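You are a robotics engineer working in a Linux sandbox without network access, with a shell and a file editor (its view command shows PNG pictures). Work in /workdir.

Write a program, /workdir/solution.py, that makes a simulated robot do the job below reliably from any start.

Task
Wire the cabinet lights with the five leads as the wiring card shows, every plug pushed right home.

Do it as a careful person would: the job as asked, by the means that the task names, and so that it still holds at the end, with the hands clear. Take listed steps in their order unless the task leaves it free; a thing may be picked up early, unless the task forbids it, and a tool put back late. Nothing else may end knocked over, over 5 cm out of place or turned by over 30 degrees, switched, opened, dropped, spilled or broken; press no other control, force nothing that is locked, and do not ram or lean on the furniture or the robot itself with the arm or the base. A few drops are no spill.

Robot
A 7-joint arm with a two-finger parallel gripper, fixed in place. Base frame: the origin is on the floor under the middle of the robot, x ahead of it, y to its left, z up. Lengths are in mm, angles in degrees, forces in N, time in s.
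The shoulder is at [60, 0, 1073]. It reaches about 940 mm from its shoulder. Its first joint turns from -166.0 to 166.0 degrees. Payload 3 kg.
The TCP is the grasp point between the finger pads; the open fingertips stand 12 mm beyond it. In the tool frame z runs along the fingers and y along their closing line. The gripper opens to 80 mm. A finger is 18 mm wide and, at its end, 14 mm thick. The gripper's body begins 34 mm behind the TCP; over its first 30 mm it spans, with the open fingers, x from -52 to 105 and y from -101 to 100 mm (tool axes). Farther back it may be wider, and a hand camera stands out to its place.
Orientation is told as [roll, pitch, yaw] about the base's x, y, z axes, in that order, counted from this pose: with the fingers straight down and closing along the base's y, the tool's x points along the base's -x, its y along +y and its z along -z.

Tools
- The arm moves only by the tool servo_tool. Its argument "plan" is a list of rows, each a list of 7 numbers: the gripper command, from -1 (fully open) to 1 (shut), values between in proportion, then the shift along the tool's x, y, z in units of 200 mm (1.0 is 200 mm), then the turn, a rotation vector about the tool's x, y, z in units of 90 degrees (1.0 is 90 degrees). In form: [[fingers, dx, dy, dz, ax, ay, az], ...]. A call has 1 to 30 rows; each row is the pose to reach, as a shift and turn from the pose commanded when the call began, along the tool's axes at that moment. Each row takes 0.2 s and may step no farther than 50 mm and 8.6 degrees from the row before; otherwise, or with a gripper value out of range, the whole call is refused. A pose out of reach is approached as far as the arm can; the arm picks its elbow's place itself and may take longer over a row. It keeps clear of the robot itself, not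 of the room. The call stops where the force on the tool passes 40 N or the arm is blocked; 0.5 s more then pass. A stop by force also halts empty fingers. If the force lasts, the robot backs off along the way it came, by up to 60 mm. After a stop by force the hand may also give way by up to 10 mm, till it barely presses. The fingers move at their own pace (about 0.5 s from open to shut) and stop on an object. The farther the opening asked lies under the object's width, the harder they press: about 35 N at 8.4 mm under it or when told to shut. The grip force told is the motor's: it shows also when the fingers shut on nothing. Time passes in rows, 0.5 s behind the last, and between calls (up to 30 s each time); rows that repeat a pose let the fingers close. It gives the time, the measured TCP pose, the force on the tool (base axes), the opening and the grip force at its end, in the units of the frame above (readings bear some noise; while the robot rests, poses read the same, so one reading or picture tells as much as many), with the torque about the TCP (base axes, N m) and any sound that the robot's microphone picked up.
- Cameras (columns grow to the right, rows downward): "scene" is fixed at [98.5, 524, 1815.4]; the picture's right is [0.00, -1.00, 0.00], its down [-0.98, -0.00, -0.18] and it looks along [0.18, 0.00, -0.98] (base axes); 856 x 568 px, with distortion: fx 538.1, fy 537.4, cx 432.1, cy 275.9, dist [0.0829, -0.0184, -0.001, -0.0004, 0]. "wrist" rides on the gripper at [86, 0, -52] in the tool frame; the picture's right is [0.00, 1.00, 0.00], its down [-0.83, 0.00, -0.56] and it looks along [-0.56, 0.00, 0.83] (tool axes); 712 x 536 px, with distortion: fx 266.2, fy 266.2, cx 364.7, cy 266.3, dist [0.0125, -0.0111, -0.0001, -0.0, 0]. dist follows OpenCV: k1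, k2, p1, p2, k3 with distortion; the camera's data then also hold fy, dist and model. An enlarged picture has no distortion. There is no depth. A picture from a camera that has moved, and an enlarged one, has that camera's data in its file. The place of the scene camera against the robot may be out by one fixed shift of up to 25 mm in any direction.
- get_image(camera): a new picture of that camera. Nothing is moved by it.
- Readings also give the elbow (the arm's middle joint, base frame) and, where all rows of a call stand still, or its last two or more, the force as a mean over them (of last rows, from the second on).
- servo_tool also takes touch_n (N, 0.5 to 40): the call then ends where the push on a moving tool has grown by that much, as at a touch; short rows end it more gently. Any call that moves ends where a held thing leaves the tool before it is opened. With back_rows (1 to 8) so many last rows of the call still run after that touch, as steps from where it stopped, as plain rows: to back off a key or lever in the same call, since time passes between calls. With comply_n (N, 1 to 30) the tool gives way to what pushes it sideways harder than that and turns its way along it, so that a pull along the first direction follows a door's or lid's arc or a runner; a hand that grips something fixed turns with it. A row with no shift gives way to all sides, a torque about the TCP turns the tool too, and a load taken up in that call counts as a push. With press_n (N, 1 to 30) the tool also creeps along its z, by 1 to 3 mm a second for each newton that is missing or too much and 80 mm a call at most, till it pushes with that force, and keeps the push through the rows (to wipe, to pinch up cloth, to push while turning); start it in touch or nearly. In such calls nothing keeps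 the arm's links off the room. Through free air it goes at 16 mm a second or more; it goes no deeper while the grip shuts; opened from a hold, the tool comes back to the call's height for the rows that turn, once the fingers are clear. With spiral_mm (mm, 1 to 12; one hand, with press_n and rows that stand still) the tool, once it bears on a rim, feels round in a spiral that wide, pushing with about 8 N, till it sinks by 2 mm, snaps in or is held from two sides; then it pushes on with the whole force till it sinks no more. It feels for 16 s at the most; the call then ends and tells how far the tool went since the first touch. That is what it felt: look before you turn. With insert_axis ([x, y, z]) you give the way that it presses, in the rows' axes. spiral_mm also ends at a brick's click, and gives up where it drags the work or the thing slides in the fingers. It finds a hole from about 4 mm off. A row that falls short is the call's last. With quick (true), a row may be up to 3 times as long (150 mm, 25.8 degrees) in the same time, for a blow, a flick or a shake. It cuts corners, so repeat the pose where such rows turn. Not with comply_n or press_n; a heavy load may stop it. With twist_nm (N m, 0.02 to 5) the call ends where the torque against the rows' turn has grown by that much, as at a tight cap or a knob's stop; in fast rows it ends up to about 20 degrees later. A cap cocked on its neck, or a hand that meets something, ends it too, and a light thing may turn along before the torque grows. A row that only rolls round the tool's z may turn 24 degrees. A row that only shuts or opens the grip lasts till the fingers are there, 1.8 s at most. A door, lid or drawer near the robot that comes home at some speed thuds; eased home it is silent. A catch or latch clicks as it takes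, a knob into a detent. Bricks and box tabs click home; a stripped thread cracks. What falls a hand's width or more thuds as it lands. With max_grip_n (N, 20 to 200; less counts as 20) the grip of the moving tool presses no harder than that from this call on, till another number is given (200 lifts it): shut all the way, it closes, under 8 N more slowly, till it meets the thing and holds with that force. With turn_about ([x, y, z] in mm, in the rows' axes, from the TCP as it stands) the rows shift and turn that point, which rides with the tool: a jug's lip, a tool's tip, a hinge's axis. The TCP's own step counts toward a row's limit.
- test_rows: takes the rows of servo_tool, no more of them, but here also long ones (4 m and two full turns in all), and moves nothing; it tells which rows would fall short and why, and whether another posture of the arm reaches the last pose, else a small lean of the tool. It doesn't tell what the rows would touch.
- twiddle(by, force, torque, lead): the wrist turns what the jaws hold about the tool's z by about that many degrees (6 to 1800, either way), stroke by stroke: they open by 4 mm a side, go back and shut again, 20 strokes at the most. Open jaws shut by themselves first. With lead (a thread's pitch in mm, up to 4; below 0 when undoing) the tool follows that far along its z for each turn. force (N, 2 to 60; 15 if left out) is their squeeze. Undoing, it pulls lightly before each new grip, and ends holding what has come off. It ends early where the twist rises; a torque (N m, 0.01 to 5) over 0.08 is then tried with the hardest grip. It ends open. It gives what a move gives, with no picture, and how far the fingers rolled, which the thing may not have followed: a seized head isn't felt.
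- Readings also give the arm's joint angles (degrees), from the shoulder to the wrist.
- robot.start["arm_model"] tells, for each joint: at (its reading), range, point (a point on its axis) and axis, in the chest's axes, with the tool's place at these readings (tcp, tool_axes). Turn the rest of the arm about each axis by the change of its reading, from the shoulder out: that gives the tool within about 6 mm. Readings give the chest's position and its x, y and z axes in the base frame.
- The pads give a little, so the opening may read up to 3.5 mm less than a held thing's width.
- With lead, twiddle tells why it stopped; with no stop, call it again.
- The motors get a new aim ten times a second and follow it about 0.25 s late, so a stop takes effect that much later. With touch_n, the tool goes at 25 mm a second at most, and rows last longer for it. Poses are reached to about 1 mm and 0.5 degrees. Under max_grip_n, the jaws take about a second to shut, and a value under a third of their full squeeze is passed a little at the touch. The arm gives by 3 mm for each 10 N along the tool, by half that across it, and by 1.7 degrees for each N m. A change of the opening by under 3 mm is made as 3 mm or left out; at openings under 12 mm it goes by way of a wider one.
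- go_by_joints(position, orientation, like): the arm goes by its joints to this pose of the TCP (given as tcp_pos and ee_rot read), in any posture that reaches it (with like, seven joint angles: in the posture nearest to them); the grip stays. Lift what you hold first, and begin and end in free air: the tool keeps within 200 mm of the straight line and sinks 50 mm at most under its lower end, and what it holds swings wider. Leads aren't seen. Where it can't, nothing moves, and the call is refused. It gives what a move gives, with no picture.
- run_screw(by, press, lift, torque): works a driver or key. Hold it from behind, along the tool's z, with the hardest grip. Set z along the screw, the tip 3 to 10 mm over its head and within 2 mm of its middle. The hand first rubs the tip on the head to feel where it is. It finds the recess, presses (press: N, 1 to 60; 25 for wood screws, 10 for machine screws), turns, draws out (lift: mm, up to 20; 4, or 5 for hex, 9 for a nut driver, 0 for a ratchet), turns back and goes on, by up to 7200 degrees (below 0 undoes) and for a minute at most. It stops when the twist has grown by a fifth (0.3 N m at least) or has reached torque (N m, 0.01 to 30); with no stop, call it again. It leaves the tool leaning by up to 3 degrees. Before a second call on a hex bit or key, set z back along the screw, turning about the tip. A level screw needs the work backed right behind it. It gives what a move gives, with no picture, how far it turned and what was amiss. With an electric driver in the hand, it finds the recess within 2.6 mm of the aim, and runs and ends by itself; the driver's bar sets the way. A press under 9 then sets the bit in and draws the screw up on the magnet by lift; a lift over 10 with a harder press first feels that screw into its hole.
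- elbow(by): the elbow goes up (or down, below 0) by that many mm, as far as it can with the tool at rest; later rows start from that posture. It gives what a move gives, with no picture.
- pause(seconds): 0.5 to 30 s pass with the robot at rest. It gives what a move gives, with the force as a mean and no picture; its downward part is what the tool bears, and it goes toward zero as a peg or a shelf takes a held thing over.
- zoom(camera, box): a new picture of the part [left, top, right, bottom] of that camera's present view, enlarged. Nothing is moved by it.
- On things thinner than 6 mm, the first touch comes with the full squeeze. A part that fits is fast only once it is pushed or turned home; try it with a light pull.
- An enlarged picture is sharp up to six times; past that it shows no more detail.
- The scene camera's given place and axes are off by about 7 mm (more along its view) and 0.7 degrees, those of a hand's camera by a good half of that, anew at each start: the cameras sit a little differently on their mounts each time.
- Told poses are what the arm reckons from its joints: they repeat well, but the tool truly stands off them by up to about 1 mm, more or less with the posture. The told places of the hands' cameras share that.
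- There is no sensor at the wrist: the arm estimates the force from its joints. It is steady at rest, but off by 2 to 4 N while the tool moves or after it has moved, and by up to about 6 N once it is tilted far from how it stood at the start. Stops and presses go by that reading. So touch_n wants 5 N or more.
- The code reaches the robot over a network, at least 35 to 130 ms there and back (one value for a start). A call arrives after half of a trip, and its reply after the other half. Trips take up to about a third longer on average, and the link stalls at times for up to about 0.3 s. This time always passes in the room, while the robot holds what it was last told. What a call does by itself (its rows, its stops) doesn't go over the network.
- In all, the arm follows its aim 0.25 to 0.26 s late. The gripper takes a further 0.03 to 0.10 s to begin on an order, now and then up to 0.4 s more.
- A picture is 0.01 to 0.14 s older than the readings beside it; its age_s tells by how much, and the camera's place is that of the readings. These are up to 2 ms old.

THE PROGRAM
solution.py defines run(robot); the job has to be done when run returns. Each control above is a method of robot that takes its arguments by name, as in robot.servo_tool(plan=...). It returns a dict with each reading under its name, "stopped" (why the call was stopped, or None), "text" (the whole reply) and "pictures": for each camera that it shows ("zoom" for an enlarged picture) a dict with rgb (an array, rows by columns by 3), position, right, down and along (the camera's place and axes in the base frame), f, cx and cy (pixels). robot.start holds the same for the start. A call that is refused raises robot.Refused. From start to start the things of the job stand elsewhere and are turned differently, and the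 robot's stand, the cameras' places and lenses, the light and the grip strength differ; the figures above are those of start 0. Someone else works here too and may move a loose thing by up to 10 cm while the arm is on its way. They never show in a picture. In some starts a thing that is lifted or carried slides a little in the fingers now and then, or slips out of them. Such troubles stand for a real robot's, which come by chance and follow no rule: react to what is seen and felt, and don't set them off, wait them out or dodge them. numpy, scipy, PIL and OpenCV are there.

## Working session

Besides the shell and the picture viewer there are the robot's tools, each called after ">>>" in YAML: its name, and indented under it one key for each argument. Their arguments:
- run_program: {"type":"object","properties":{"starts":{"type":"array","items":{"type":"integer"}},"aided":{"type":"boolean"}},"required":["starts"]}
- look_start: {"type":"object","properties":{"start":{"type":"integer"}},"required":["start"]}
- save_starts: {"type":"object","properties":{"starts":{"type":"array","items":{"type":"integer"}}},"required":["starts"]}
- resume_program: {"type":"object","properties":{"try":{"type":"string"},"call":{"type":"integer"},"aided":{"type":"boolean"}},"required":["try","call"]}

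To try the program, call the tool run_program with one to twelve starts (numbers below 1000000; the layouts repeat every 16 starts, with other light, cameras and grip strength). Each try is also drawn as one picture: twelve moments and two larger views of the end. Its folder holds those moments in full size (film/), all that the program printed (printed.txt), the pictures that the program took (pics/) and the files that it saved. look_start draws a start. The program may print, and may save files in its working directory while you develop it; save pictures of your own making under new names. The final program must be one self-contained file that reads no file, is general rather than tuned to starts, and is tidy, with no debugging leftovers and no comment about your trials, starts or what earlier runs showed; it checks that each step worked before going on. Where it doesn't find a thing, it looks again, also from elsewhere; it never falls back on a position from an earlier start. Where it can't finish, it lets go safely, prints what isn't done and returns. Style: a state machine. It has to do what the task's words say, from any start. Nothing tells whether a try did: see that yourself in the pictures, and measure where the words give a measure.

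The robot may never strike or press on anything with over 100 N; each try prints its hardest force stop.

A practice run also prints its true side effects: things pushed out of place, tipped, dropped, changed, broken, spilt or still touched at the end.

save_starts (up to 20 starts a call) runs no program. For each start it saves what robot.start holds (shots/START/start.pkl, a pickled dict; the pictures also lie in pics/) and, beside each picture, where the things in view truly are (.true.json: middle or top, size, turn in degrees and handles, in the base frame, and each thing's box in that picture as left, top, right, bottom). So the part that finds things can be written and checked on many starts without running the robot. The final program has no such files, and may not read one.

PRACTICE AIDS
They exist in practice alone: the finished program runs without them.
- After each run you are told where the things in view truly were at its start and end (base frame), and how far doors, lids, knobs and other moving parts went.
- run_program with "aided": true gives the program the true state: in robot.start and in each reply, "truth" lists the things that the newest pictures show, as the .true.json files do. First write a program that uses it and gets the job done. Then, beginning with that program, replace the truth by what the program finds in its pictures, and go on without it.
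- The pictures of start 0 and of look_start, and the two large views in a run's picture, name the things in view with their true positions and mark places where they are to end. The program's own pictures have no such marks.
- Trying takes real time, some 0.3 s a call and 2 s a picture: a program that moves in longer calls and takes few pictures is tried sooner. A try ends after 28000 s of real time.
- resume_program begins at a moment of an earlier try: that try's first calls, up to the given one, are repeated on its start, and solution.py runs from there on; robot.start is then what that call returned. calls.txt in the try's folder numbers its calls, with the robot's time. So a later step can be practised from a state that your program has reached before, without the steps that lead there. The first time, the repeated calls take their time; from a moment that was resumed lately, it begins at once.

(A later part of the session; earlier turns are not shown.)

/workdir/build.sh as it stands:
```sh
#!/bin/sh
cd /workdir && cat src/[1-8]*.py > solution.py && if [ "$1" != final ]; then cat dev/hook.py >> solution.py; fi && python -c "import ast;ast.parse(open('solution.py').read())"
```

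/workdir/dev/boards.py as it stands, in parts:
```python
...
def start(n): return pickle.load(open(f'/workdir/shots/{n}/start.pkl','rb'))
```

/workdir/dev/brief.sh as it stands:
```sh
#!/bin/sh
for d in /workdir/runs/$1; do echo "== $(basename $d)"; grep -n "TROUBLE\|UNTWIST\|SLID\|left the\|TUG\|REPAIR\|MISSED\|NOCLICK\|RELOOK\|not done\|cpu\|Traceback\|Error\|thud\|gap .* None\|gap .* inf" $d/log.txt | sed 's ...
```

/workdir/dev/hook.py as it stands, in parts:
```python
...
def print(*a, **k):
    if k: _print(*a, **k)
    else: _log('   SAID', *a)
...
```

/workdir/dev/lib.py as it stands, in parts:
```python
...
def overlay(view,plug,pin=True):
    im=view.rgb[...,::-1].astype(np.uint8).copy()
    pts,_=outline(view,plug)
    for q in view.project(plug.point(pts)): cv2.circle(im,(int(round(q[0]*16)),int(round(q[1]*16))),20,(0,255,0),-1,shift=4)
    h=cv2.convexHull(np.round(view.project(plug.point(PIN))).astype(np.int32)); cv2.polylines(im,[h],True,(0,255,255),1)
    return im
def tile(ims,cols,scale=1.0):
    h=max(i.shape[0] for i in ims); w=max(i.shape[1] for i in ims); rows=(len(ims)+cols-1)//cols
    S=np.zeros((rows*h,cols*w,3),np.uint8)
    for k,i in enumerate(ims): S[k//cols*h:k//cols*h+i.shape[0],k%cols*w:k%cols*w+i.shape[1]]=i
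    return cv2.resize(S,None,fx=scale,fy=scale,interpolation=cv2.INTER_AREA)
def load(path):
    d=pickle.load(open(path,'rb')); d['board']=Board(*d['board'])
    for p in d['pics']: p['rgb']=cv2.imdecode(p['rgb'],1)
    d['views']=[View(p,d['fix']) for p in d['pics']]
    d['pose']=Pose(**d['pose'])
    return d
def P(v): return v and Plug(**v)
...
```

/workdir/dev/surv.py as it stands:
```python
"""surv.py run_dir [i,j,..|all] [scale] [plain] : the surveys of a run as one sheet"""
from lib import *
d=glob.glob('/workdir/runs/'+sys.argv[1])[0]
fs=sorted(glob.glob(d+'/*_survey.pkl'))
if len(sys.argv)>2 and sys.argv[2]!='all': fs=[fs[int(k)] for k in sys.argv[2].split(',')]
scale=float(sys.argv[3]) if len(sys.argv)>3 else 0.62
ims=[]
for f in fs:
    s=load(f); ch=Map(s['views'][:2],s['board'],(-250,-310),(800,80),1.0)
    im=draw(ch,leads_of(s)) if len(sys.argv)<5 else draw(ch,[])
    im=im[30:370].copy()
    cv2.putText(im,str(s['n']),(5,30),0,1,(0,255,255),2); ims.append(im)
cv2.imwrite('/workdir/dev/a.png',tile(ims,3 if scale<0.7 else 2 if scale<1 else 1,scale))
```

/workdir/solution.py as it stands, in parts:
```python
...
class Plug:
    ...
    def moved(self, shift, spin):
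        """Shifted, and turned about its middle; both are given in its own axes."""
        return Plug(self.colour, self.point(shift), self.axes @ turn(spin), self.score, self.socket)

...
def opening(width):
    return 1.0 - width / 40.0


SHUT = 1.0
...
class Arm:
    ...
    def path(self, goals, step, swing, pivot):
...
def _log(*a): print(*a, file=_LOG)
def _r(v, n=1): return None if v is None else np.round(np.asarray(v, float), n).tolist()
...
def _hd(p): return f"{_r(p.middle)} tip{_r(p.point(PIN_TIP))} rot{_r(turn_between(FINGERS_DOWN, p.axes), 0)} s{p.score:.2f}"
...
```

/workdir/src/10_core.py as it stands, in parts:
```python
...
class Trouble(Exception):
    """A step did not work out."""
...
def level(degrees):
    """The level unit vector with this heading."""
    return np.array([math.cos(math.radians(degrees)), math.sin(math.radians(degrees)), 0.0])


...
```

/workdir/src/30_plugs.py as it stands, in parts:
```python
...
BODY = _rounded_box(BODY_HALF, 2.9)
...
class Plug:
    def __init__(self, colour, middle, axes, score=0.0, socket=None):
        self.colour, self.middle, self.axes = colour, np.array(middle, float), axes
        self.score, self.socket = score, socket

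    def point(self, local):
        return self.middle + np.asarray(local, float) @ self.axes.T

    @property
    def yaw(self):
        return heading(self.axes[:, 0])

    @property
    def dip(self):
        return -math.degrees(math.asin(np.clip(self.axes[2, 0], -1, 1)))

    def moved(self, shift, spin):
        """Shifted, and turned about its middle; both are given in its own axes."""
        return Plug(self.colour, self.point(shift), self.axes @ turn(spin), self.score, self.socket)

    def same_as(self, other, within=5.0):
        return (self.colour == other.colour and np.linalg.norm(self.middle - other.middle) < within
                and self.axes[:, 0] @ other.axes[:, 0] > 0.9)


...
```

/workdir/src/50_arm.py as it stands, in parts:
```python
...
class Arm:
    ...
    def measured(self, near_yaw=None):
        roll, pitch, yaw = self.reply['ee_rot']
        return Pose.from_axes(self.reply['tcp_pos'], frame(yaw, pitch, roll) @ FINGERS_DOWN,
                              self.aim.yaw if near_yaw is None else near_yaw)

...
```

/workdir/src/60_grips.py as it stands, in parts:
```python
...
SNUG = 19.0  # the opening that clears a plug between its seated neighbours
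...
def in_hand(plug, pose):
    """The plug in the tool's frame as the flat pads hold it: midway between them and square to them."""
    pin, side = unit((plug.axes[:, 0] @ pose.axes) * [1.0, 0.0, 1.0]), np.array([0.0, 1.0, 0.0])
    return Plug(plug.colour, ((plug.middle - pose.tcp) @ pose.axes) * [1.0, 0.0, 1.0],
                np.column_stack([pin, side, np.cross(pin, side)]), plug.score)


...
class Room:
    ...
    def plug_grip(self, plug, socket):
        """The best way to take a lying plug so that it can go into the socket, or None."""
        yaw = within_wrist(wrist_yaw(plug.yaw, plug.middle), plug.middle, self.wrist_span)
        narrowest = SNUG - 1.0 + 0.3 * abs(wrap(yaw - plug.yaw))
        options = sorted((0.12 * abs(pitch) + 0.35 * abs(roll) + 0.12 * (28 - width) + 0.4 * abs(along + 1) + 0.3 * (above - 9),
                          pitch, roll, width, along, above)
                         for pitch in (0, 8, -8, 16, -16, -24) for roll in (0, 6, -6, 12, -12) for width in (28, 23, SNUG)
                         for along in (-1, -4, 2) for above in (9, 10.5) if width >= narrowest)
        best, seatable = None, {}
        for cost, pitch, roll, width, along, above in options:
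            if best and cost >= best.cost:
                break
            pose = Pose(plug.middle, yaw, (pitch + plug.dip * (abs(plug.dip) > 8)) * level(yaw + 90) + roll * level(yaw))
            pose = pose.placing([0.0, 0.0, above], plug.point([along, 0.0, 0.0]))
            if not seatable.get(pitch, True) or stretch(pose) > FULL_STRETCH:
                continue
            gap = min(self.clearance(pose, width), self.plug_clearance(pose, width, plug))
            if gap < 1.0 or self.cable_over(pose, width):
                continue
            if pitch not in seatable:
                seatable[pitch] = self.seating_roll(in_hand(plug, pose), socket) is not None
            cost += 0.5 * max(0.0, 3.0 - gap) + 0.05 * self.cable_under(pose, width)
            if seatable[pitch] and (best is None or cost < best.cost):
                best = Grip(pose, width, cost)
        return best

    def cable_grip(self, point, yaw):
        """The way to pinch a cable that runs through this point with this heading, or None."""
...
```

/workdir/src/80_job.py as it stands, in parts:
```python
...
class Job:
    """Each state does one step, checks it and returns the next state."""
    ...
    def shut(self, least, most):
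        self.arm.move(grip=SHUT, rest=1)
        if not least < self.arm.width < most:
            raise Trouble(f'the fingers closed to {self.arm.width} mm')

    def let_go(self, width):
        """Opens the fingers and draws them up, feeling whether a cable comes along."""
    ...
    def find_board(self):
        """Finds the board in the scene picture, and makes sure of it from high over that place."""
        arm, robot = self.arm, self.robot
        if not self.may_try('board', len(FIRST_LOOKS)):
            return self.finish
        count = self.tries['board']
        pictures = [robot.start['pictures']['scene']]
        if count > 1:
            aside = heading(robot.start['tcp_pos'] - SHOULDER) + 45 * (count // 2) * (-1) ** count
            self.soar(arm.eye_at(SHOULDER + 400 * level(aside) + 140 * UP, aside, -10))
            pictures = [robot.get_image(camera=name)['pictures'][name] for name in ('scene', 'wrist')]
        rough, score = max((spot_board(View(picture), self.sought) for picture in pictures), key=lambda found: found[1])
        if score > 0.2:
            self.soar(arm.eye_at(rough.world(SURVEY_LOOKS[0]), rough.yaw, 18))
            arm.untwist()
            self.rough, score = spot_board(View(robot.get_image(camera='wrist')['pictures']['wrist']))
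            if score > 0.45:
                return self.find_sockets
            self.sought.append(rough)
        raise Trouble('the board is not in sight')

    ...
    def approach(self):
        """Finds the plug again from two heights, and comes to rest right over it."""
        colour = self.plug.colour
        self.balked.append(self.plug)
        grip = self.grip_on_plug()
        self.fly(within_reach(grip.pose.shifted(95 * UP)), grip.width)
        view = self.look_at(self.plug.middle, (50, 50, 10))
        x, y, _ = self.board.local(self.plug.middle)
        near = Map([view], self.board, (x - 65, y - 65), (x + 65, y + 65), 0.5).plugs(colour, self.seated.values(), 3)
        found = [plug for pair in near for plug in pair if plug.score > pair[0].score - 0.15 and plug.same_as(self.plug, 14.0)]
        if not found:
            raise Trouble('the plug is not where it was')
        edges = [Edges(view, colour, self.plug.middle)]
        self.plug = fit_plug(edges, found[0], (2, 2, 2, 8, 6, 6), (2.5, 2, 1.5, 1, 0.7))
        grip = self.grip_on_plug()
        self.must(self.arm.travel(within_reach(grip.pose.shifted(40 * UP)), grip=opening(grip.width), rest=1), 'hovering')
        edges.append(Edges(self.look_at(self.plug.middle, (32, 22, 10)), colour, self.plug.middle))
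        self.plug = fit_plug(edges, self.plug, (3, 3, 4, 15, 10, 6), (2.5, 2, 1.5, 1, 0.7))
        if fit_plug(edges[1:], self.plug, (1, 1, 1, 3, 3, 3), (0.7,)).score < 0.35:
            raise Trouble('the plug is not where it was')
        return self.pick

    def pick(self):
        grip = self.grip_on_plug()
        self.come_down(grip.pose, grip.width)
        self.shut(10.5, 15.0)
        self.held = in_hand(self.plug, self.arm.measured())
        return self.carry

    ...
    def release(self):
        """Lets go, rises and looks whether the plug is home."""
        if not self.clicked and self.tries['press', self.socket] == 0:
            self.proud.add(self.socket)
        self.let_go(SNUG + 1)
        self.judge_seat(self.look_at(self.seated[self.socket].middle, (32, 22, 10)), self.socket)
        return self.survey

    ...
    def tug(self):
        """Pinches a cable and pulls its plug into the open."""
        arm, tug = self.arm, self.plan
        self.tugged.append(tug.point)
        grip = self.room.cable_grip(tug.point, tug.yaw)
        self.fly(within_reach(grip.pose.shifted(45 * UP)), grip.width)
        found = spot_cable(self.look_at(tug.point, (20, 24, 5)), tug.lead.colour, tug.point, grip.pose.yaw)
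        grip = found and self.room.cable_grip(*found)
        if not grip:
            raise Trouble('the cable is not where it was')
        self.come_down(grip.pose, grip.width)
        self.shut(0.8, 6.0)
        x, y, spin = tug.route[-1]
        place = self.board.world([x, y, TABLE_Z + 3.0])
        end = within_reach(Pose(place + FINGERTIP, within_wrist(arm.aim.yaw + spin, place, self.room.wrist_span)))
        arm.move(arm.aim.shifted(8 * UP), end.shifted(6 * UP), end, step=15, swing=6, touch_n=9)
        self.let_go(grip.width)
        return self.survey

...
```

```bash
cd /workdir && sed -i 's/if score > 0.45:/if score > 0.4:/' src/80_job.py && python - <<'E'
import pickle
keys={n:pickle.load(open(f'shots/{n}/start.pkl','rb'))['tcp_pos'] for n in (200,201,202,203)}
open('dev/fault.py','w').write(f'''

# ======== fault injection (development only)
_KEYS = {keys!r}
_rng = np.random.default_rng(5)
def _mode(job):
    return next((n for n, p in _KEYS.items() if np.linalg.norm(np.array(p) - job.robot.start['tcp_pos']) < 3), None)
_carry = Job.carry
def carry(self):
    mode = _mode(self)
    self.tries['dev carry'] += 1
    k = self.tries['dev carry']
    if mode in (200, 202) and k % 3 == (1 if mode == 200 else 2) and k < 15:
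        arm, move = self.arm, self.arm.move
        def slipping(*goals, **options):
            del arm.move
            poses = arm.path(goals, options['step'], options['swing'], np.array(options['pivot']))
            poses = poses[:max(2, int(len(poses) * _rng.uniform(0.2, 1.0)))]
            move(*poses, touch_n=12)
            move(grip=opening(24), rest=2); move(grip=SHUT, rest=1)
            arm.reply['stopped'] = 'INJECTED slip'
            return False
        arm.move = slipping
    if mode in (201, 203):
        d = [_rng.uniform(-4, 4), 0, _rng.uniform(-2.5, 2.5)]; a = _rng.uniform(-10, 10)
        _log('   INJECTED slide', _r(d), round(a), 'true', _hd(self.held))
        self.held = self.held.moved(d, [0, a, 0])
    return _carry(self)
Job.carry = carry
''')
E
./build.sh && cat dev/fault.py >> solution.py && python -c "import ast;ast.parse(open('solution.py').read())"
```

```text
(no output)
```

>>> run_program:
  starts: [2002,7015,200,201,202,203]

```text
start 2002: the program ran to its end; ended at 460 s after 257 calls; force stops 0; side effects: none; picture: runs/018_start2002/film.png
truly, at the start (base frame, mm): red lead middle [80.0, 776.0, 743.0]; red plug middle [143.0, 748.0, 747.0], turned -139.0 degrees; red plug middle [100.0, 710.0, 747.0], turned -138.0 degrees; blue lead middle [212.0, 679.0, 743.0]; blue plug middle [262.0, 630.0, 747.0], turned -159.0 degrees; blue plug middle [208.0, 609.0, 747.0], turned -159.0 degrees; white lead middle [270.0, 567.0, 743.0]; white plug middle [363.0, 537.0, 747.0], turned -120.0 degrees; white plug middle [334.0, 487.0, 747.0], turned -120.0 degrees; white lead middle [367.0, 337.0, 743.0]; white plug middle [462.0, 299.0, 747.0], turned -128.0 degrees; white plug middle [426.0, 254.0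, 747.0], turned -128.0 degrees; white lead middle [601.0, 293.0, 743.0]; white plug middle [658.0, 207.0, 747.0], turned -164.0 degrees; white plug middle [602.0, 192.0, 747.0], turned -164.0 degrees
truly, at the end (base frame, mm): red lead middle [248.0, 608.0, 768.0]; red plug middle [263.0, 680.0, 773.0], turned -45.0 degrees; red plug middle [319.0, 623.0, 773.0], turned -45.0 degrees; blue lead middle [331.0, 524.0, 766.0]; blue plug middle [348.0, 595.0, 773.0], turned -45.0 degrees; blue plug middle [399.0, 544.0, 773.0], turned -46.0 degrees; white lead middle [489.0, 404.0, 773.0]; white plug middle [592.0, 351.0, 773.0], turned -45.0 degrees; white plug middle [453.0, 490.0, 773.0], turned -45.0 degrees; white lead middle [417.0, 399.0, 756.0]; white plug middle [426.0, 517.0, 773.0], turned -45.0 degrees; white plug middle [535.0, 408.0, 773.0], turned -45.0 degrees; white lead middle [512.0, 327.0, 760.0]; white plug middle [480.0, 463.0, 773.0], turned -44.0 degrees; white plug middle [648.0, 295.0, 773.0], turned -45.0 degrees
seated 10 surveys 11 recover 0 real 781

start 7015: the program ran to its end; ended at 464 s after 258 calls; force stops 0; side effects: none; picture: runs/018_start7015/film.png
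truly, at the start (base frame, mm): red lead middle [59.0, 559.0, 743.0]; red plug middle [128.0, 552.0, 747.0], turned -121.0 degrees; red plug middle [98.0, 502.0, 747.0], turned -121.0 degrees; blue lead middle [153.0, 376.0, 743.0]; blue plug middle [220.0, 358.0, 747.0], turned -130.0 degrees; blue plug middle [183.0, 313.0, 747.0], turned -130.0 degrees; white lead middle [305.0, 460.0, 743.0]; white plug middle [374.0, 381.0, 747.0], turned -161.0 degrees; white plug middle [319.0, 362.0, 747.0], turned -161.0 degrees; white lead middle [435.0, 248.0, 743.0]; white plug middle [503.0, 172.0, 747.0], turned -155.0 degrees; white plug middle [450.0, 147.0, 747.0], turned -155.0 degrees; white lead middle [476.0, 26.0, 743.0]; white plug middle [578.0, 32.0, 747.0], turned -103.0 degrees; white plug middle [564.0, -25.0, 747.0], turned -103.0 degrees
truly, at the end (base frame, mm): red lead middle [248.0, 467.0, 767.0]; red plug middle [263.0, 539.0, 773.0], turned -45.0 degrees; red plug middle [319.0, 482.0, 773.0], turned -45.0 degrees; blue lead middle [329.0, 384.0, 767.0]; blue plug middle [348.0, 454.0, 773.0], turned -45.0 degrees; blue plug middle [399.0, 402.0, 773.0], turned -45.0 degrees; white lead middle [420.0, 254.0, 757.0]; white plug middle [426.0, 375.0, 773.0], turned -45.0 degrees; white plug middle [535.0, 266.0, 773.0], turned -45.0 degrees; white lead middle [463.0, 220.0, 756.0]; white plug middle [453.0, 348.0, 773.0], turned -45.0 degrees; white plug middle [592.0, 210.0, 773.0], turned -45.0 degrees; white lead middle [512.0, 186.0, 760.0]; white plug middle [480.0, 321.0, 773.0], turned -44.0 degrees; white plug middle [648.0, 153.0, 773.0], turned -45.0 degrees
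seated 10 surveys 11 recover 0 real 768

start 200: the program ran to its end; ended at 671 s after 365 calls; force stops 0; side effects: none; picture: runs/018_start200/film.png
truly, at the start (base frame, mm): red lead middle [88.0, 662.0, 743.0]; red plug middle [151.0, 633.0, 747.0], turned -139.0 degrees; red plug middle [107.0, 595.0, 747.0], turned -139.0 degrees; blue lead middle [247.0, 479.0, 743.0]; blue plug middle [314.0, 457.0, 747.0], turned -133.0 degrees; blue plug middle [274.0, 415.0, 747.0], turned -133.0 degrees; white lead middle [335.0, 496.0, 743.0]; white plug middle [414.0, 435.0, 747.0], turned -141.0 degrees; white plug middle [369.0, 398.0, 747.0], turned -141.0 degrees; white lead middle [452.0, 283.0, 743.0]; white plug middle [554.0, 290.0, 747.0], turned -103.0 degrees; white plug middle [541.0, 233.0, 747.0], turned -103.0 degrees; white lead middle [691.0, 190.0, 743.0]; white plug middle [793.0, 197.0, 747.0], turned -103.0 degrees; white plug middle [780.0, 141.0, 747.0], turned -103.0 degrees
truly, at the end (base frame, mm): red lead middle [283.0, 573.0, 769.0]; red plug middle [298.0, 645.0, 773.0], turned -45.0 degrees; red plug middle [355.0, 588.0, 773.0], turned -45.0 degrees; blue lead middle [365.0, 490.0, 769.0]; blue plug middle [383.0, 560.0, 773.0], turned -45.0 degrees; blue plug middle [434.0, 508.0, 774.0], turned -45.0 degrees; white lead middle [448.0, 369.0, 755.0]; white plug middle [462.0, 481.0, 773.0], turned -45.0 degrees; white plug middle [570.0, 372.0, 773.0], turned -45.0 degrees; white lead middle [498.0, 326.0, 758.0]; white plug middle [488.0, 454.0, 773.0], turned -45.0 degrees; white plug middle [627.0, 316.0, 773.0], turned -45.0 degrees; white lead middle [547.0, 292.0, 761.0]; white plug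 middle [515.0, 428.0, 773.0], turned -45.0 degrees; white plug middle [684.0, 259.0, 773.0], turned -45.0 degrees
seated 10 surveys 18 recover 5 real 1005

start 201: the program ran to its end; ended at 614 s after 317 calls; force stops 0; side effects: none; picture: runs/018_start201/film.png
truly, at the start (base frame, mm): red lead middle [81.0, 626.0, 743.0]; red plug middle [147.0, 605.0, 747.0], turned -133.0 degrees; red plug middle [107.0, 562.0, 747.0], turned -133.0 degrees; blue lead middle [255.0, 492.0, 743.0]; blue plug middle [319.0, 464.0, 747.0], turned -139.0 degrees; blue plug middle [276.0, 425.0, 747.0], turned -139.0 degrees; white lead middle [328.0, 521.0, 743.0]; white plug middle [419.0, 475.0, 747.0], turned -134.0 degrees; white plug middle [379.0, 433.0, 747.0], turned -134.0 degrees; white lead middle [470.0, 284.0, 743.0]; white plug middle [572.0, 285.0, 747.0], turned -106.0 degrees; white plug middle [556.0, 230.0, 747.0], turned -106.0 degrees; white lead middle [765.0, 211.0, 744.0]; white plug middle [855.0, 194.0, 747.0], turned -168.0 degrees; white plug middle [798.0, 182.0, 747.0], turned -168.0 degrees
truly, at the end (base frame, mm): red lead middle [310.0, 602.0, 758.0]; red plug middle [355.0, 588.0, 773.0], turned -45.0 degrees; red plug middle [298.0, 645.0, 773.0], turned -45.0 degrees; blue lead middle [377.0, 494.0, 768.0]; blue plug middle [383.0, 560.0, 773.0], turned -45.0 degrees; blue plug middle [435.0, 508.0, 773.0], turned -45.0 degrees; white lead middle [469.0, 411.0, 768.0]; white plug middle [570.0, 372.0, 773.0], turned -45.0 degrees; white plug middle [461.0, 481.0, 773.0], turned -45.0 degrees; white lead middle [498.0, 327.0, 755.0]; white plug middle [488.0, 454.0, 773.0], turned -44.0 degrees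; white plug middle [627.0, 316.0, 773.0], turned -46.0 degrees; white lead middle [557.0, 292.0, 760.0]; white plug middle [515.0, 427.0, 773.0], turned -45.0 degrees; white plug middle [683.0, 259.0, 773.0], turned -45.0 degrees
seated 10 surveys 15 recover 1 real 1009

start 202: the program ran to its end; ended at 879 s after 483 calls; force stops 0; side effects: none; picture: runs/018_start202/film.png
truly, at the start (base frame, mm): red lead middle [215.0, 769.0, 743.0]; red plug middle [268.0, 725.0, 747.0], turned -155.0 degrees; red plug middle [216.0, 700.0, 747.0], turned -155.0 degrees; blue lead middle [257.0, 492.0, 743.0]; blue plug middle [325.0, 477.0, 747.0], turned -127.0 degrees; blue plug middle [289.0, 431.0, 747.0], turned -127.0 degrees; white lead middle [399.0, 564.0, 743.0]; white plug middle [475.0, 496.0, 747.0], turned -149.0 degrees; white plug middle [425.0, 466.0, 747.0], turned -149.0 degrees; white lead middle [554.0, 392.0, 743.0]; white plug middle [602.0, 302.0, 747.0], turned -169.0 degrees; white plug middle [545.0, 291.0, 747.0], turned -169.0 degrees; white lead middle [672.0, 244.0, 743.0]; white plug middle [769.0, 212.0, 747.0], turned -125.0 degrees; white plug middle [735.0, 164.0, 747.0], turned -125.0 degrees
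truly, at the end (base frame, mm): red lead middle [375.0, 574.0, 760.0]; red plug middle [369.0, 645.0, 773.0], turned 135.0 degrees; red plug middle [425.0, 588.0, 773.0], turned -45.0 degrees; blue lead middle [448.0, 494.0, 770.0]; blue plug middle [454.0, 560.0, 773.0], turned -45.0 degrees; blue plug middle [505.0, 508.0, 773.0], turned -45.0 degrees; white lead middle [591.0, 336.0, 756.0]; white plug middle [559.0, 454.0, 773.0], turned -45.0 degrees; white plug middle [698.0, 316.0, 773.0], turned -45.0 degrees; white lead middle [541.0, 352.0, 755.0]; white plug middle [532.0, 481.0, 773.0], turned -43.0 degrees; white plug middle [641.0, 372.0, 773.0], turned -43.0 degrees; white lead middle [630.0, 320.0, 772.0]; white plug middle [586.0, 427.0, 773.0], turned 111.0 degrees; white plug middle [753.0, 260.0, 773.0], turned -48.0 degrees
seated 10 surveys 29 recover 15 real 1237

start 203: the program ran to its end; ended at 484 s after 272 calls; force stops 0; side effects: none; picture: runs/018_start203/film.png
truly, at the start (base frame, mm): red lead middle [-17.0, 622.0, 743.0]; red plug middle [50.0, 636.0, 747.0], turned -103.0 degrees; red plug middle [38.0, 580.0, 747.0], turned -103.0 degrees; blue lead middle [164.0, 460.0, 743.0]; blue plug middle [234.0, 464.0, 747.0], turned -112.0 degrees; blue plug middle [213.0, 410.0, 747.0], turned -112.0 degrees; white lead middle [254.0, 512.0, 743.0]; white plug middle [344.0, 463.0, 747.0], turned -135.0 degrees; white plug middle [302.0, 422.0, 747.0], turned -135.0 degrees; white lead middle [379.0, 321.0, 743.0]; white plug middle [477.0, 295.0, 747.0], turned -122.0 degrees; white plug middle [447.0, 245.0, 747.0], turned -122.0 degrees; white lead middle [448.0, 136.0, 743.0]; white plug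 middle [550.0, 140.0, 747.0], turned -105.0 degrees; white plug middle [535.0, 84.0, 747.0], turned -105.0 degrees
truly, at the end (base frame, mm): red lead middle [212.0, 573.0, 769.0]; red plug middle [227.0, 644.0, 774.0], turned -45.0 degrees; red plug middle [284.0, 588.0, 773.0], turned -45.0 degrees; blue lead middle [294.0, 490.0, 769.0]; blue plug middle [312.0, 560.0, 773.0], turned -45.0 degrees; blue plug middle [364.0, 508.0, 773.0], turned -45.0 degrees; white lead middle [402.0, 371.0, 757.0]; white plug middle [391.0, 481.0, 773.0], turned -45.0 degrees; white plug middle [500.0, 372.0, 773.0], turned -45.0 degrees; white lead middle [428.0, 326.0, 756.0]; white plug middle [418.0, 454.0, 773.0], turned -45.0 degrees; white plug middle [556.0, 316.0, 773.0], turned -45.0 degrees; white lead middle [476.0, 292.0, 760.0]; white plug middle [444.0, 427.0, 773.0], turned -44.0 degrees; white plug middle [612.0, 259.0, 774.0], turned -46.0 degrees
seated 10 surveys 11 recover 0 real 825
```

```bash
cd /workdir; for s in 2002 7015 200 201 202 203; do echo "== $s"; grep -h "rough\|UNTWIST" runs/018_start$s/log.txt | cut -c1-130 | tr '\n' ';'; echo; grep -n "TROUBLE\|TUG\|REPAIR\|NOCLICK\|RELOOK\|not done\|Error\|gap .* None\|gap .* inf" runs/018_start$s/log.txt | sed 's/Trouble//; s/the force on the tool changed by as much as was asked.*/touch/; s/  */ /g' | cut -c1-110 | head -34; done; grep -h "INJECTED slide\|seen\|MISSED" runs/018_start20[13]/log.txt | python -c "
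import sys,re,numpy as np
for l in sys.stdin:
    m=re.search(r'true .*? tip(\[.*?\]) rot(\[.*?\])',l)
    if m: t,r=map(eval,m.groups()); print();print(l.split('true')[0].strip()[15:],end=' -> '); continue
    m=re.search(r'seen .*? tip(\[.*?\]) rot(\[.*?\]) s(\S+)',l)
    if m: print((np.array(eval(m.group(1)))-t).round(1)[::2].tolist(),eval(m.group(2))[1]-r[1],m.group(3),end='; ')
    else: print('MISS',end=' ')
"
```

```text
== 2002
   rough ([303.0, 666.0, 773.0], 45.0) 1.05;   rough ([279.0, 690.0, 773.0], 45.0) 0.99;
== 7015
   rough ([278.0, 573.0, 773.0], 42.0) 0.63;   rough ([279.0, 546.0, 773.0], 45.0) 0.93;   UNTWIST [43.1, -10.1, -3.9, 117.9, -2.5, 90.3, -5.1] [403.9, 268.3, 1135.9] {'position': [404.0, 268.8, 1136.0], 'orientation':;
== 200
   rough ([319.0, 682.0, 773.0], 45.0) 0.85;   rough ([311.0, 658.0, 773.0], 45.0) 1.05;
19: TROUBLE carry ('carrying: INJECTED slip')
82: TROUBLE carry ('carrying: INJECTED slip')
140: TROUBLE carry ('carrying: INJECTED slip')
195: TROUBLE carry ('carrying: INJECTED slip')
202: TUG white [[374.0, -117.0, 0.0], [374.0, -177.0, 0.0]] c2.2
263: TROUBLE carry ('carrying: INJECTED slip')
269: TUG white [[659.0, -75.0, 0.0], [689.0, -75.0, 0.0]] c1.5
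== 201
   rough ([303.0, 650.0, 773.0], 45.0) 1.00;   rough ([319.0, 658.0, 773.0], 45.0) 0.97;
45: TUG white [[417.0, -103.0, 0.0], [417.0, -133.0, 0.0]] c1.1
48: TROUBLE tug ('the cable is not where it was')
58: TUG white [[406.0, -120.0, 0.0], [376.0, -150.0, 0.0]] c1.5
92: TUG white [[638.0, -30.0, 0.0], [668.0, -150.0, 0.0]] c2.8
179: REPAIR press_again light A
184: depth 8.6 False F [0.6, -2.5, 2.0] NOCLICK
== 202
   rough ([407.0, 658.0, 773.0], 45.0) 1.06;   rough ([383.0, 658.0, 773.0], 45.0) 1.02;
42: TROUBLE carry ('carrying: INJECTED slip')
104: TROUBLE carry ('carrying: INJECTED slip')
113: TUG white [[404.0, -89.0, 0.0], [524.0, -119.0, 0.0]] c15.2
116: TROUBLE tug ('the cable is not where it was')
125: TUG white [[406.0, -93.0, 0.0], [496.0, -153.0, 0.0]] c21.8
140: TROUBLE pick ('the fingers closed to 18.3 mm')
152: TROUBLE approach ('there is no room for the fingers')
162: TUG white [[466.0, -117.0, 0.0], [496.0, -117.0, 0.0]] c2.6
165: TROUBLE tug ('the cable is not where it was')
174: TUG white [[469.0, -116.0, 0.0], [499.0, -116.0, 0.0]] c5.7
177: TROUBLE tug ('the cable is not where it was')
186: TUG white [[469.0, -115.0, 0.0], [499.0, -115.0, 0.0]] c8.7
189: TROUBLE tug ('the cable is not where it was')
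198: TUG white [[477.0, -106.0, 0.0], [507.0, -106.0, 0.0]] c8.8
201: TROUBLE tug ('the cable is not where it was')
253: TUG white [[451.0, -129.0, 0.0], [481.0, -129.0, 0.0]] c9.5
266: TROUBLE pick ('the fingers closed to 18.3 mm')
279: TROUBLE pick ('the fingers closed to 18.3 mm')
288: TUG white [[483.0, -111.0, 0.0], [483.0, -81.0, 0.0]] c5.9
291: TROUBLE tug ('the cable is not where it was')
299: TUG white [[483.0, -141.0, 0.0], [483.0, -171.0, 0.0]] c7.1
305: RELOOK 2
316: TROUBLE carry ('carrying: INJECTED slip')
370: TROUBLE carry ('carrying: INJECTED slip')
423: TROUBLE carry ('carrying: INJECTED slip')
== 203
   rough ([239.0, 690.0, 773.0], 45.0) 1.06;   rough ([239.0, 658.0, 773.0], 45.0) 1.04;   UNTWIST [47.6, -1.8, 2.1, 108.6, 1.6, 91.0, 4.5] [369.3, 373.6, 1136.4] {'position': [369.2, 373.4, 1136.6], 'orientation': [0.;
130: depth 6.9 False F [-1.1, -1.1, 0.5] MISSED NOCLICK

[2.4, 0.0, 1.5] 0 -> [0.3, -1.6] -5.0 0.99; MISS [0.3, -1.5] -5.0 0.94; 
[-1.7, 0.0, -2.2] -2 -> [1.3, 0.2] 2.0 0.93; 
[-0.7, 0.0, -2.3] -9 -> [-1.6, -0.1] -4.0 0.92; 
[4.0, 0.0, 0.8] -5 -> [1.9, -0.3] 1.0 1.00; MISS [1.6, -0.2] 1.0 0.92; 
[-0.5, 0.0, 2.4] 8 -> [1.8, 0.1] 3.0 0.86; 
[2.8, 0.0, -0.5] 0 -> [-1.6, -1.4] -8.0 0.93; 
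[1.4, 0.0, -2.2] 1 -> [-1.6, 0.0] -1.0 1.00; 
[-1.8, 0.0, 1.9] -9 -> [-0.4, -0.5] 1.0 1.00; 
[1.4, 0.0, 1.9] -5 -> [-1.0, 0.0] -1.0 1.00; 
[3.2, 0.0, 1.9] -10 -> [1.9, -0.8] 2.0 1.00; 
[2.4, 0.0, 1.5] 0 -> [2.2, -1.0] 2.0 1.00; MISS [1.7, -0.9] 1.0 0.97; 
[-1.7, 0.0, -2.2] -2 -> [-0.1, 0.1] 0.0 0.90; 
[-0.7, 0.0, -2.3] -9 -> [-1.9, -0.4] -5.0 0.93; 
[4.0, 0.0, 0.8] -5 -> [-2.1, 0.0] -4.0 1.00; 
[-0.5, 0.0, 2.4] 8 -> [1.5, 1.1] 7.0 0.89; MISS [2.8, 0.1] 5.0 0.93; 
[2.8, 0.0, -0.5] 0 -> [1.7, -0.5] 3.0 0.99; MISS [1.6, -0.4] 3.0 0.97; 
[1.4, 0.0, -2.2] 1 -> [-1.6, -0.1] -1.0 0.99; 
[-1.8, 0.0, 1.9] -9 -> [0.1, -0.6] 0.0 1.00; 
[1.4, 0.0, 1.9] -5 -> [-1.2, 0.1] 0.0 1.00; 
[3.2, 0.0, 1.9] -10 -> [0.7, -0.7] 1.0 1.00; 
```

```bash
cd /workdir && sed -n 166,190p runs/018_start201/log.txt | cut -c1-170; echo; sed -n '105,142p' runs/018_start202/log.txt | grep -v "lead c.* [rb]\[" | cut -c1-170; ls runs/018_start202/*_survey.pkl | xargs -n1 basename | cut -c1-4 | tr '\n' ' '; cd dev; python surv.py 018_start202 5,6,7,8,9,10,16,17,18,19,20,28 0.48 plain
```

```text
      #165 stopped=stopped in row 8: touch heard=None F=[1.8, -1.0, -1.3] w=13.0
   depth 2.4 False F [2.0, 0.6, -1.3]  
#165 t=344 push
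      #166 stopped=stopped in row 9: touch heard=None F=[0.9, 0.4, -1.7] w=13.0
      #167 stopped=stopped in row 13: touch heard=snap F=[-0.7, -0.7, 0.9] w=13.0
   depth 7.6 True F [0.8, 3.0, 1.3]  
#168 t=351 release
   gap light A 2.3
#171 t=354 [10.0, 39.0, 27.0, 109.0, -27.0, 37.0, 8.0] survey
   lead c4 L168 r[-79.0, -148.2, -26.0] h4 d0 s0.84 | r[-77.1, -206.6, -26.0] h-0 d0 s0.82
   lead c4 L171 b[141.6, -126.5, -26.0] h-4 d0 s0.83 | b[138.6, -183.9, -26.0] h-4 d0 s0.83
   lead c9 L327 w[249.4, -201.7, -26.0] h-86 d0 s0.89 | w[385.0, -15.3, 0.0] h90 d-0 s1.00 [light A]
#176 t=359 choose
   REPAIR press_again light A
#176 t=359 press_again
#181 t=371 push
      #182 stopped=stopped in row 8: touch heard=None F=[-3.2, -3.4, 0.1] w=13.0
      #183 stopped=stopped in row 13: touch heard=None F=[-4.1, -4.4, 3.1] w=13.0
   depth 8.6 False F [0.6, -2.5, 2.0]  NOCLICK
#184 t=377 release
   gap light A 0.6
#187 t=381 [12.0, 40.0, 26.0, 106.0, -25.0, 43.0, 7.0] survey
   lead c4 L168 r[-79.1, -148.2, -26.0] h4 d0 s0.86 | r[-77.1, -206.6, -26.0] h-0 d0 s0.81
   lead c3 L174 b[138.6, -183.9, -26.0] h-4 d0 s0.84 | b[141.5, -126.5, -26.0] h-4 d0 s0.83
   lead c10 L330 w[385.0, -13.0, 0.0] h90 d-0 s1.00 [light A] | w[249.4, -202.6, -26.0] h-86 d0 s0.92

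   SAID carry: carrying: INJECTED slip
#114 t=220 recover
#116 t=223 [8.0, 40.0, 32.0, 104.0, -30.0, 42.0, 17.0] survey
   lead c4 L315 w[179.2, -41.4, -26.0] h-11 d0 s0.86 | w[165.3, -98.8, -26.0] h-15 d0 s0.86
   lead c16 L303 w[545.0, -13.0, 0.0] h90 d-0 s1.00 [light C] | w[366.2, -38.5, -26.0] h86 d-0 s0.90
#120 t=226 choose
   TUG white [[404.0, -89.0, 0.0], [524.0, -119.0, 0.0]] c15.2
#120 t=226 tug
   cable ([-2.2, 0.0, 0.0], 6.0)
   TROUBLE tug Trouble('the cable is not where it was')
   SAID tug: the cable is not where it was
#123 t=235 recover
#123 t=235 [-3.0, 43.0, 33.0, 109.0, -36.0, 39.0, -32.0] survey
   lead c15 L306 w[545.0, -13.0, 0.0] h90 d-0 s1.00 [light C] | w[366.2, -39.4, -26.0] h86 d-0 s0.90
   lead c4 L309 w[179.2, -42.4, -26.0] h-15 d0 s0.87 | w[165.3, -98.8, -26.0] h-15 d0 s0.84
#127 t=239 choose
   TUG white [[406.0, -93.0, 0.0], [496.0, -153.0, 0.0]] c21.8
#127 t=239 tug
   cable ([-1.0, -0.3, 0.0], 12.0)
      #132 stopped=stopped in row 6: touch heard=None F=[-0.2, -0.5, 2.4] w=16.0
      #134 stopped=stopped in row 10: touch heard=None F=[0.2, -0.7, 1.7] w=0.8
#136 t=262 [-16.0, 41.0, 35.0, 114.0, -39.0, 36.0, -60.0] survey
   lead c4 L312 w[165.3, -98.8, -26.0] h-15 d0 s0.88 | w[179.2, -42.4, -26.0] h-15 d0 s0.87
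   lead c11 L309 w[426.5, -102.8, -26.0] h131 d-0 s0.90 | w[545.0, -13.0, 0.0] h90 d-0 s1.00 [light C]
#141 t=267 choose
   step w[426.5, -102.8, -26.0] h131 d-0 s0.90 -> splitter C [] c1.1
#141 t=267 approach
   plug w[425.1, -104.5, -21.7] h129 d9 s0.95
#146 t=277 [-8.0, 42.0, 35.0, 111.0, -38.0, 39.0, -34.0] pick
   TROUBLE pick Trouble('the fingers closed to 18.3 mm')
   width 18.3 yaw 84 lean [-1.0, 0.0, 0.0]
   SAID pick: the fingers closed to 18.3 mm
0022 0043 0060 0081 0103 0120 0127 0141 0155 0162 0169 0176 0183 0190 0212 0235 0248 0262 0276 0283 0301 0318 0339 0362 0379 0401 0422 0442 0466 
```

View /workdir/dev/a.png

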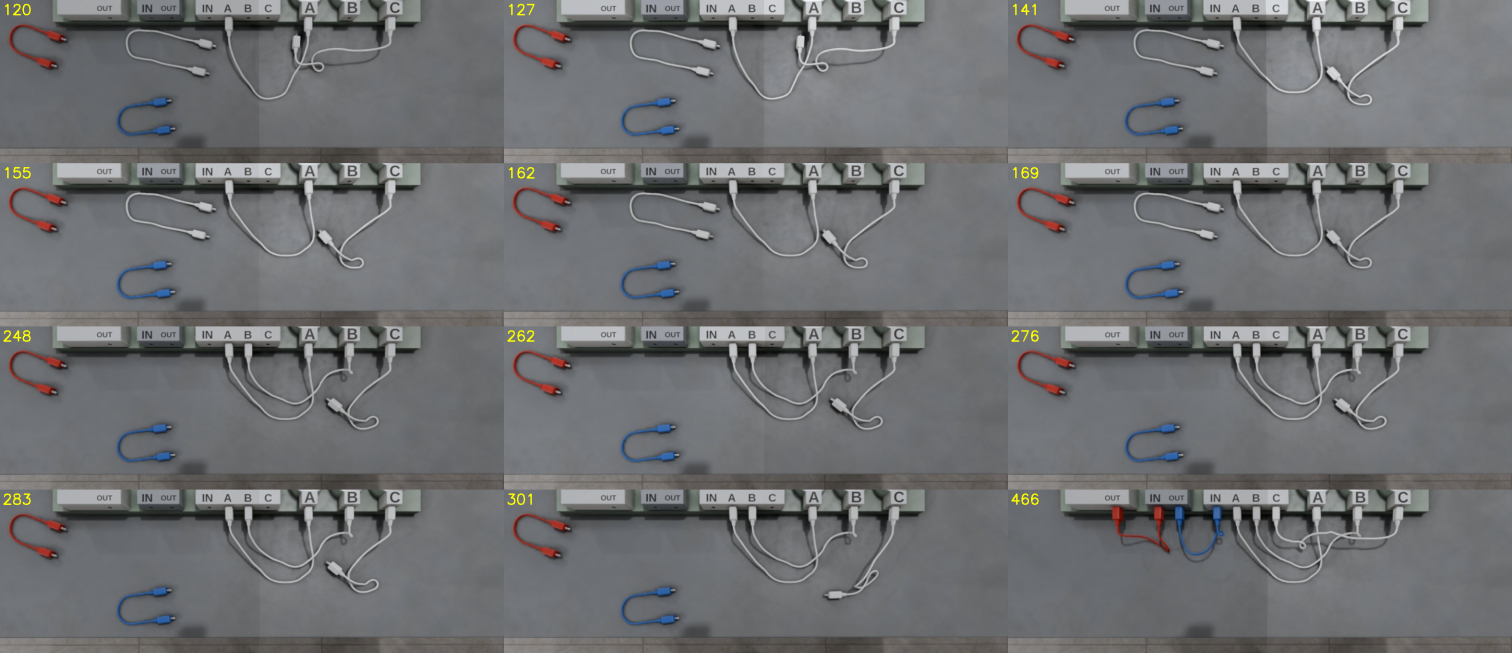

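```bash
cd /workdir && grep -h -B1 "TROUBLE tug" runs/018_start20[12]/log.txt | grep "cable (\|cable None" | tr '\n' ';'; cd dev; python - <<'E'
from lib import *
ims=[]
for f in sorted(glob.glob('/workdir/runs/018_start202/*_tug.pkl'))[2:8]:
    s=load(f); im=s['views'][0].rgb[...,::-1].copy(); cv2.putText(im,str(s['n']),(5,40),0,1.5,(0,255,255),3); ims.append(im)
for f in sorted(glob.glob('/workdir/runs/018_start202/*_approach.pkl')):
    s=load(f)
    if s['n'] in (146,) or 250<s['n']<258: ims.append(overlay(s['views'][-1],P(s['plug'])))
cv2.imwrite('a.png',tile(ims[:8],4,0.45))
E
```

```text
   cable ([0.0, 0.0, 0.0], -6.0);   cable ([-2.2, 0.0, 0.0], 6.0);   cable ([-1.7, 2.8, 0.0], 18.0);   cable ([-3.4, 5.6, 0.0], 18.0);   cable ([-2.2, 4.2, 0.0], 18.0);   cable ([-1.5, 5.0, 0.0], 18.0);   cable ([-2.6, 5.7, 0.0], 12.0);
```

View /workdir/dev/a.png

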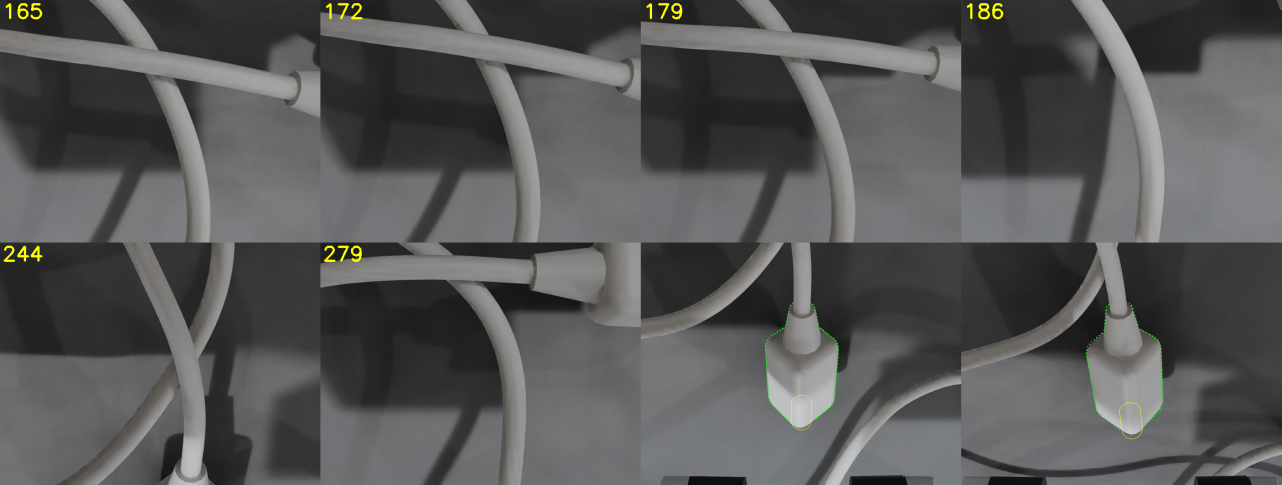

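```bash
cd /workdir && sed -n '1,/^class Edges/p' src/30_plugs.py | sed -n '/^class Plug/,/^def /p' | head -50 && python - <<'E'
def sub(path, old, new):
    s=open(path).read(); assert s.count(old)==1,(path,old[:50],s.count(old)); open(path,'w').write(s.replace(old,new))
sub('src/30_plugs.py','''    def moved(self''','''    @property
    def breadth(self):
        """How wide the body is from above; more than its side where it stands on an edge."""
        return np.ptp(self.point(BODY) @ level(self.yaw + 90.0))

    def moved(self''')
sub('src/60_grips.py','narrowest = SNUG - 1.0 + 0.3','narrowest = max(SNUG - 1.0, plug.breadth + 3.0) + 0.3')
J='src/80_job.py'
sub(J,'''        self.shut(10.5, 15.0)
        self.held = in_hand(self.plug, self.arm.measured())
''','''        self.shut(10.5, self.plug.breadth + 1.0)
        self.held = in_hand(self.plug, self.arm.measured())
        if self.arm.width > 16.0:  # held across its edges
            self.held = self.held.moved([0, 0, 0], [45, 0, 0])
''')
sub(J,'''        self.shut(10.5, 15.0)
        self.held, self.clicked''','''        self.shut(10.5, SNUG)
        self.held, self.clicked''')
sub(J,'''        grip = found and self.room.cable_grip(*found)
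        if not grip:
            raise Trouble('the cable is not where it was')
''','''        if not found:
            raise Trouble('the cable is not where it was')
        grip = self.room.cable_grip(*found) or grip
''')
sub(J,'''        self.let_go(SNUG + 1)
''','''        self.let_go(max(SNUG + 1, self.arm.width + 5))
''')
E
./build.sh; cd dev; python - <<'E'
from lib import *
b=[(round(float(P(pickle.load(open(f,'rb'))['plug']).breadth),1),f[14:]) for f in glob.glob('/workdir/runs/018*/*_approach.pkl')]
b.sort(); print(b[:2],b[len(b)//2],b[-7:])
E
```

```text
class Plug:
    def __init__(self, colour, middle, axes, score=0.0, socket=None):
        self.colour, self.middle, self.axes = colour, np.array(middle, float), axes
        self.score, self.socket = score, socket

    def point(self, local):
        return self.middle + np.asarray(local, float) @ self.axes.T

    @property
    def yaw(self):
        return heading(self.axes[:, 0])

    @property
    def dip(self):
        return -math.degrees(math.asin(np.clip(self.axes[2, 0], -1, 1)))

    def moved(self, shift, spin):
        """Shifted, and turned about its middle; both are given in its own axes."""
        return Plug(self.colour, self.point(shift), self.axes @ turn(spin), self.score, self.socket)

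    def same_as(self, other, within=5.0):
        return (self.colour == other.colour and np.linalg.norm(self.middle - other.middle) < within
                and self.axes[:, 0] @ other.axes[:, 0] > 0.9)


def strength(rgb, colour):
[(14.0, '018_start200/0027_approach.pkl'), (14.0, '018_start200/0044_approach.pkl')] (14.0, '018_start7015/0027_approach.pkl') [(14.3, '018_start2002/0160_approach.pkl'), (14.4, '018_start202/0108_approach.pkl'), (14.4, '018_start202/0158_approach.pkl'), (15.2, '018_start202/0323_approach.pkl'), (17.3, '018_start202/0267_approach.pkl'), (17.4, '018_start202/0146_approach.pkl'), (17.4, '018_start202/0253_approach.pkl')]
```

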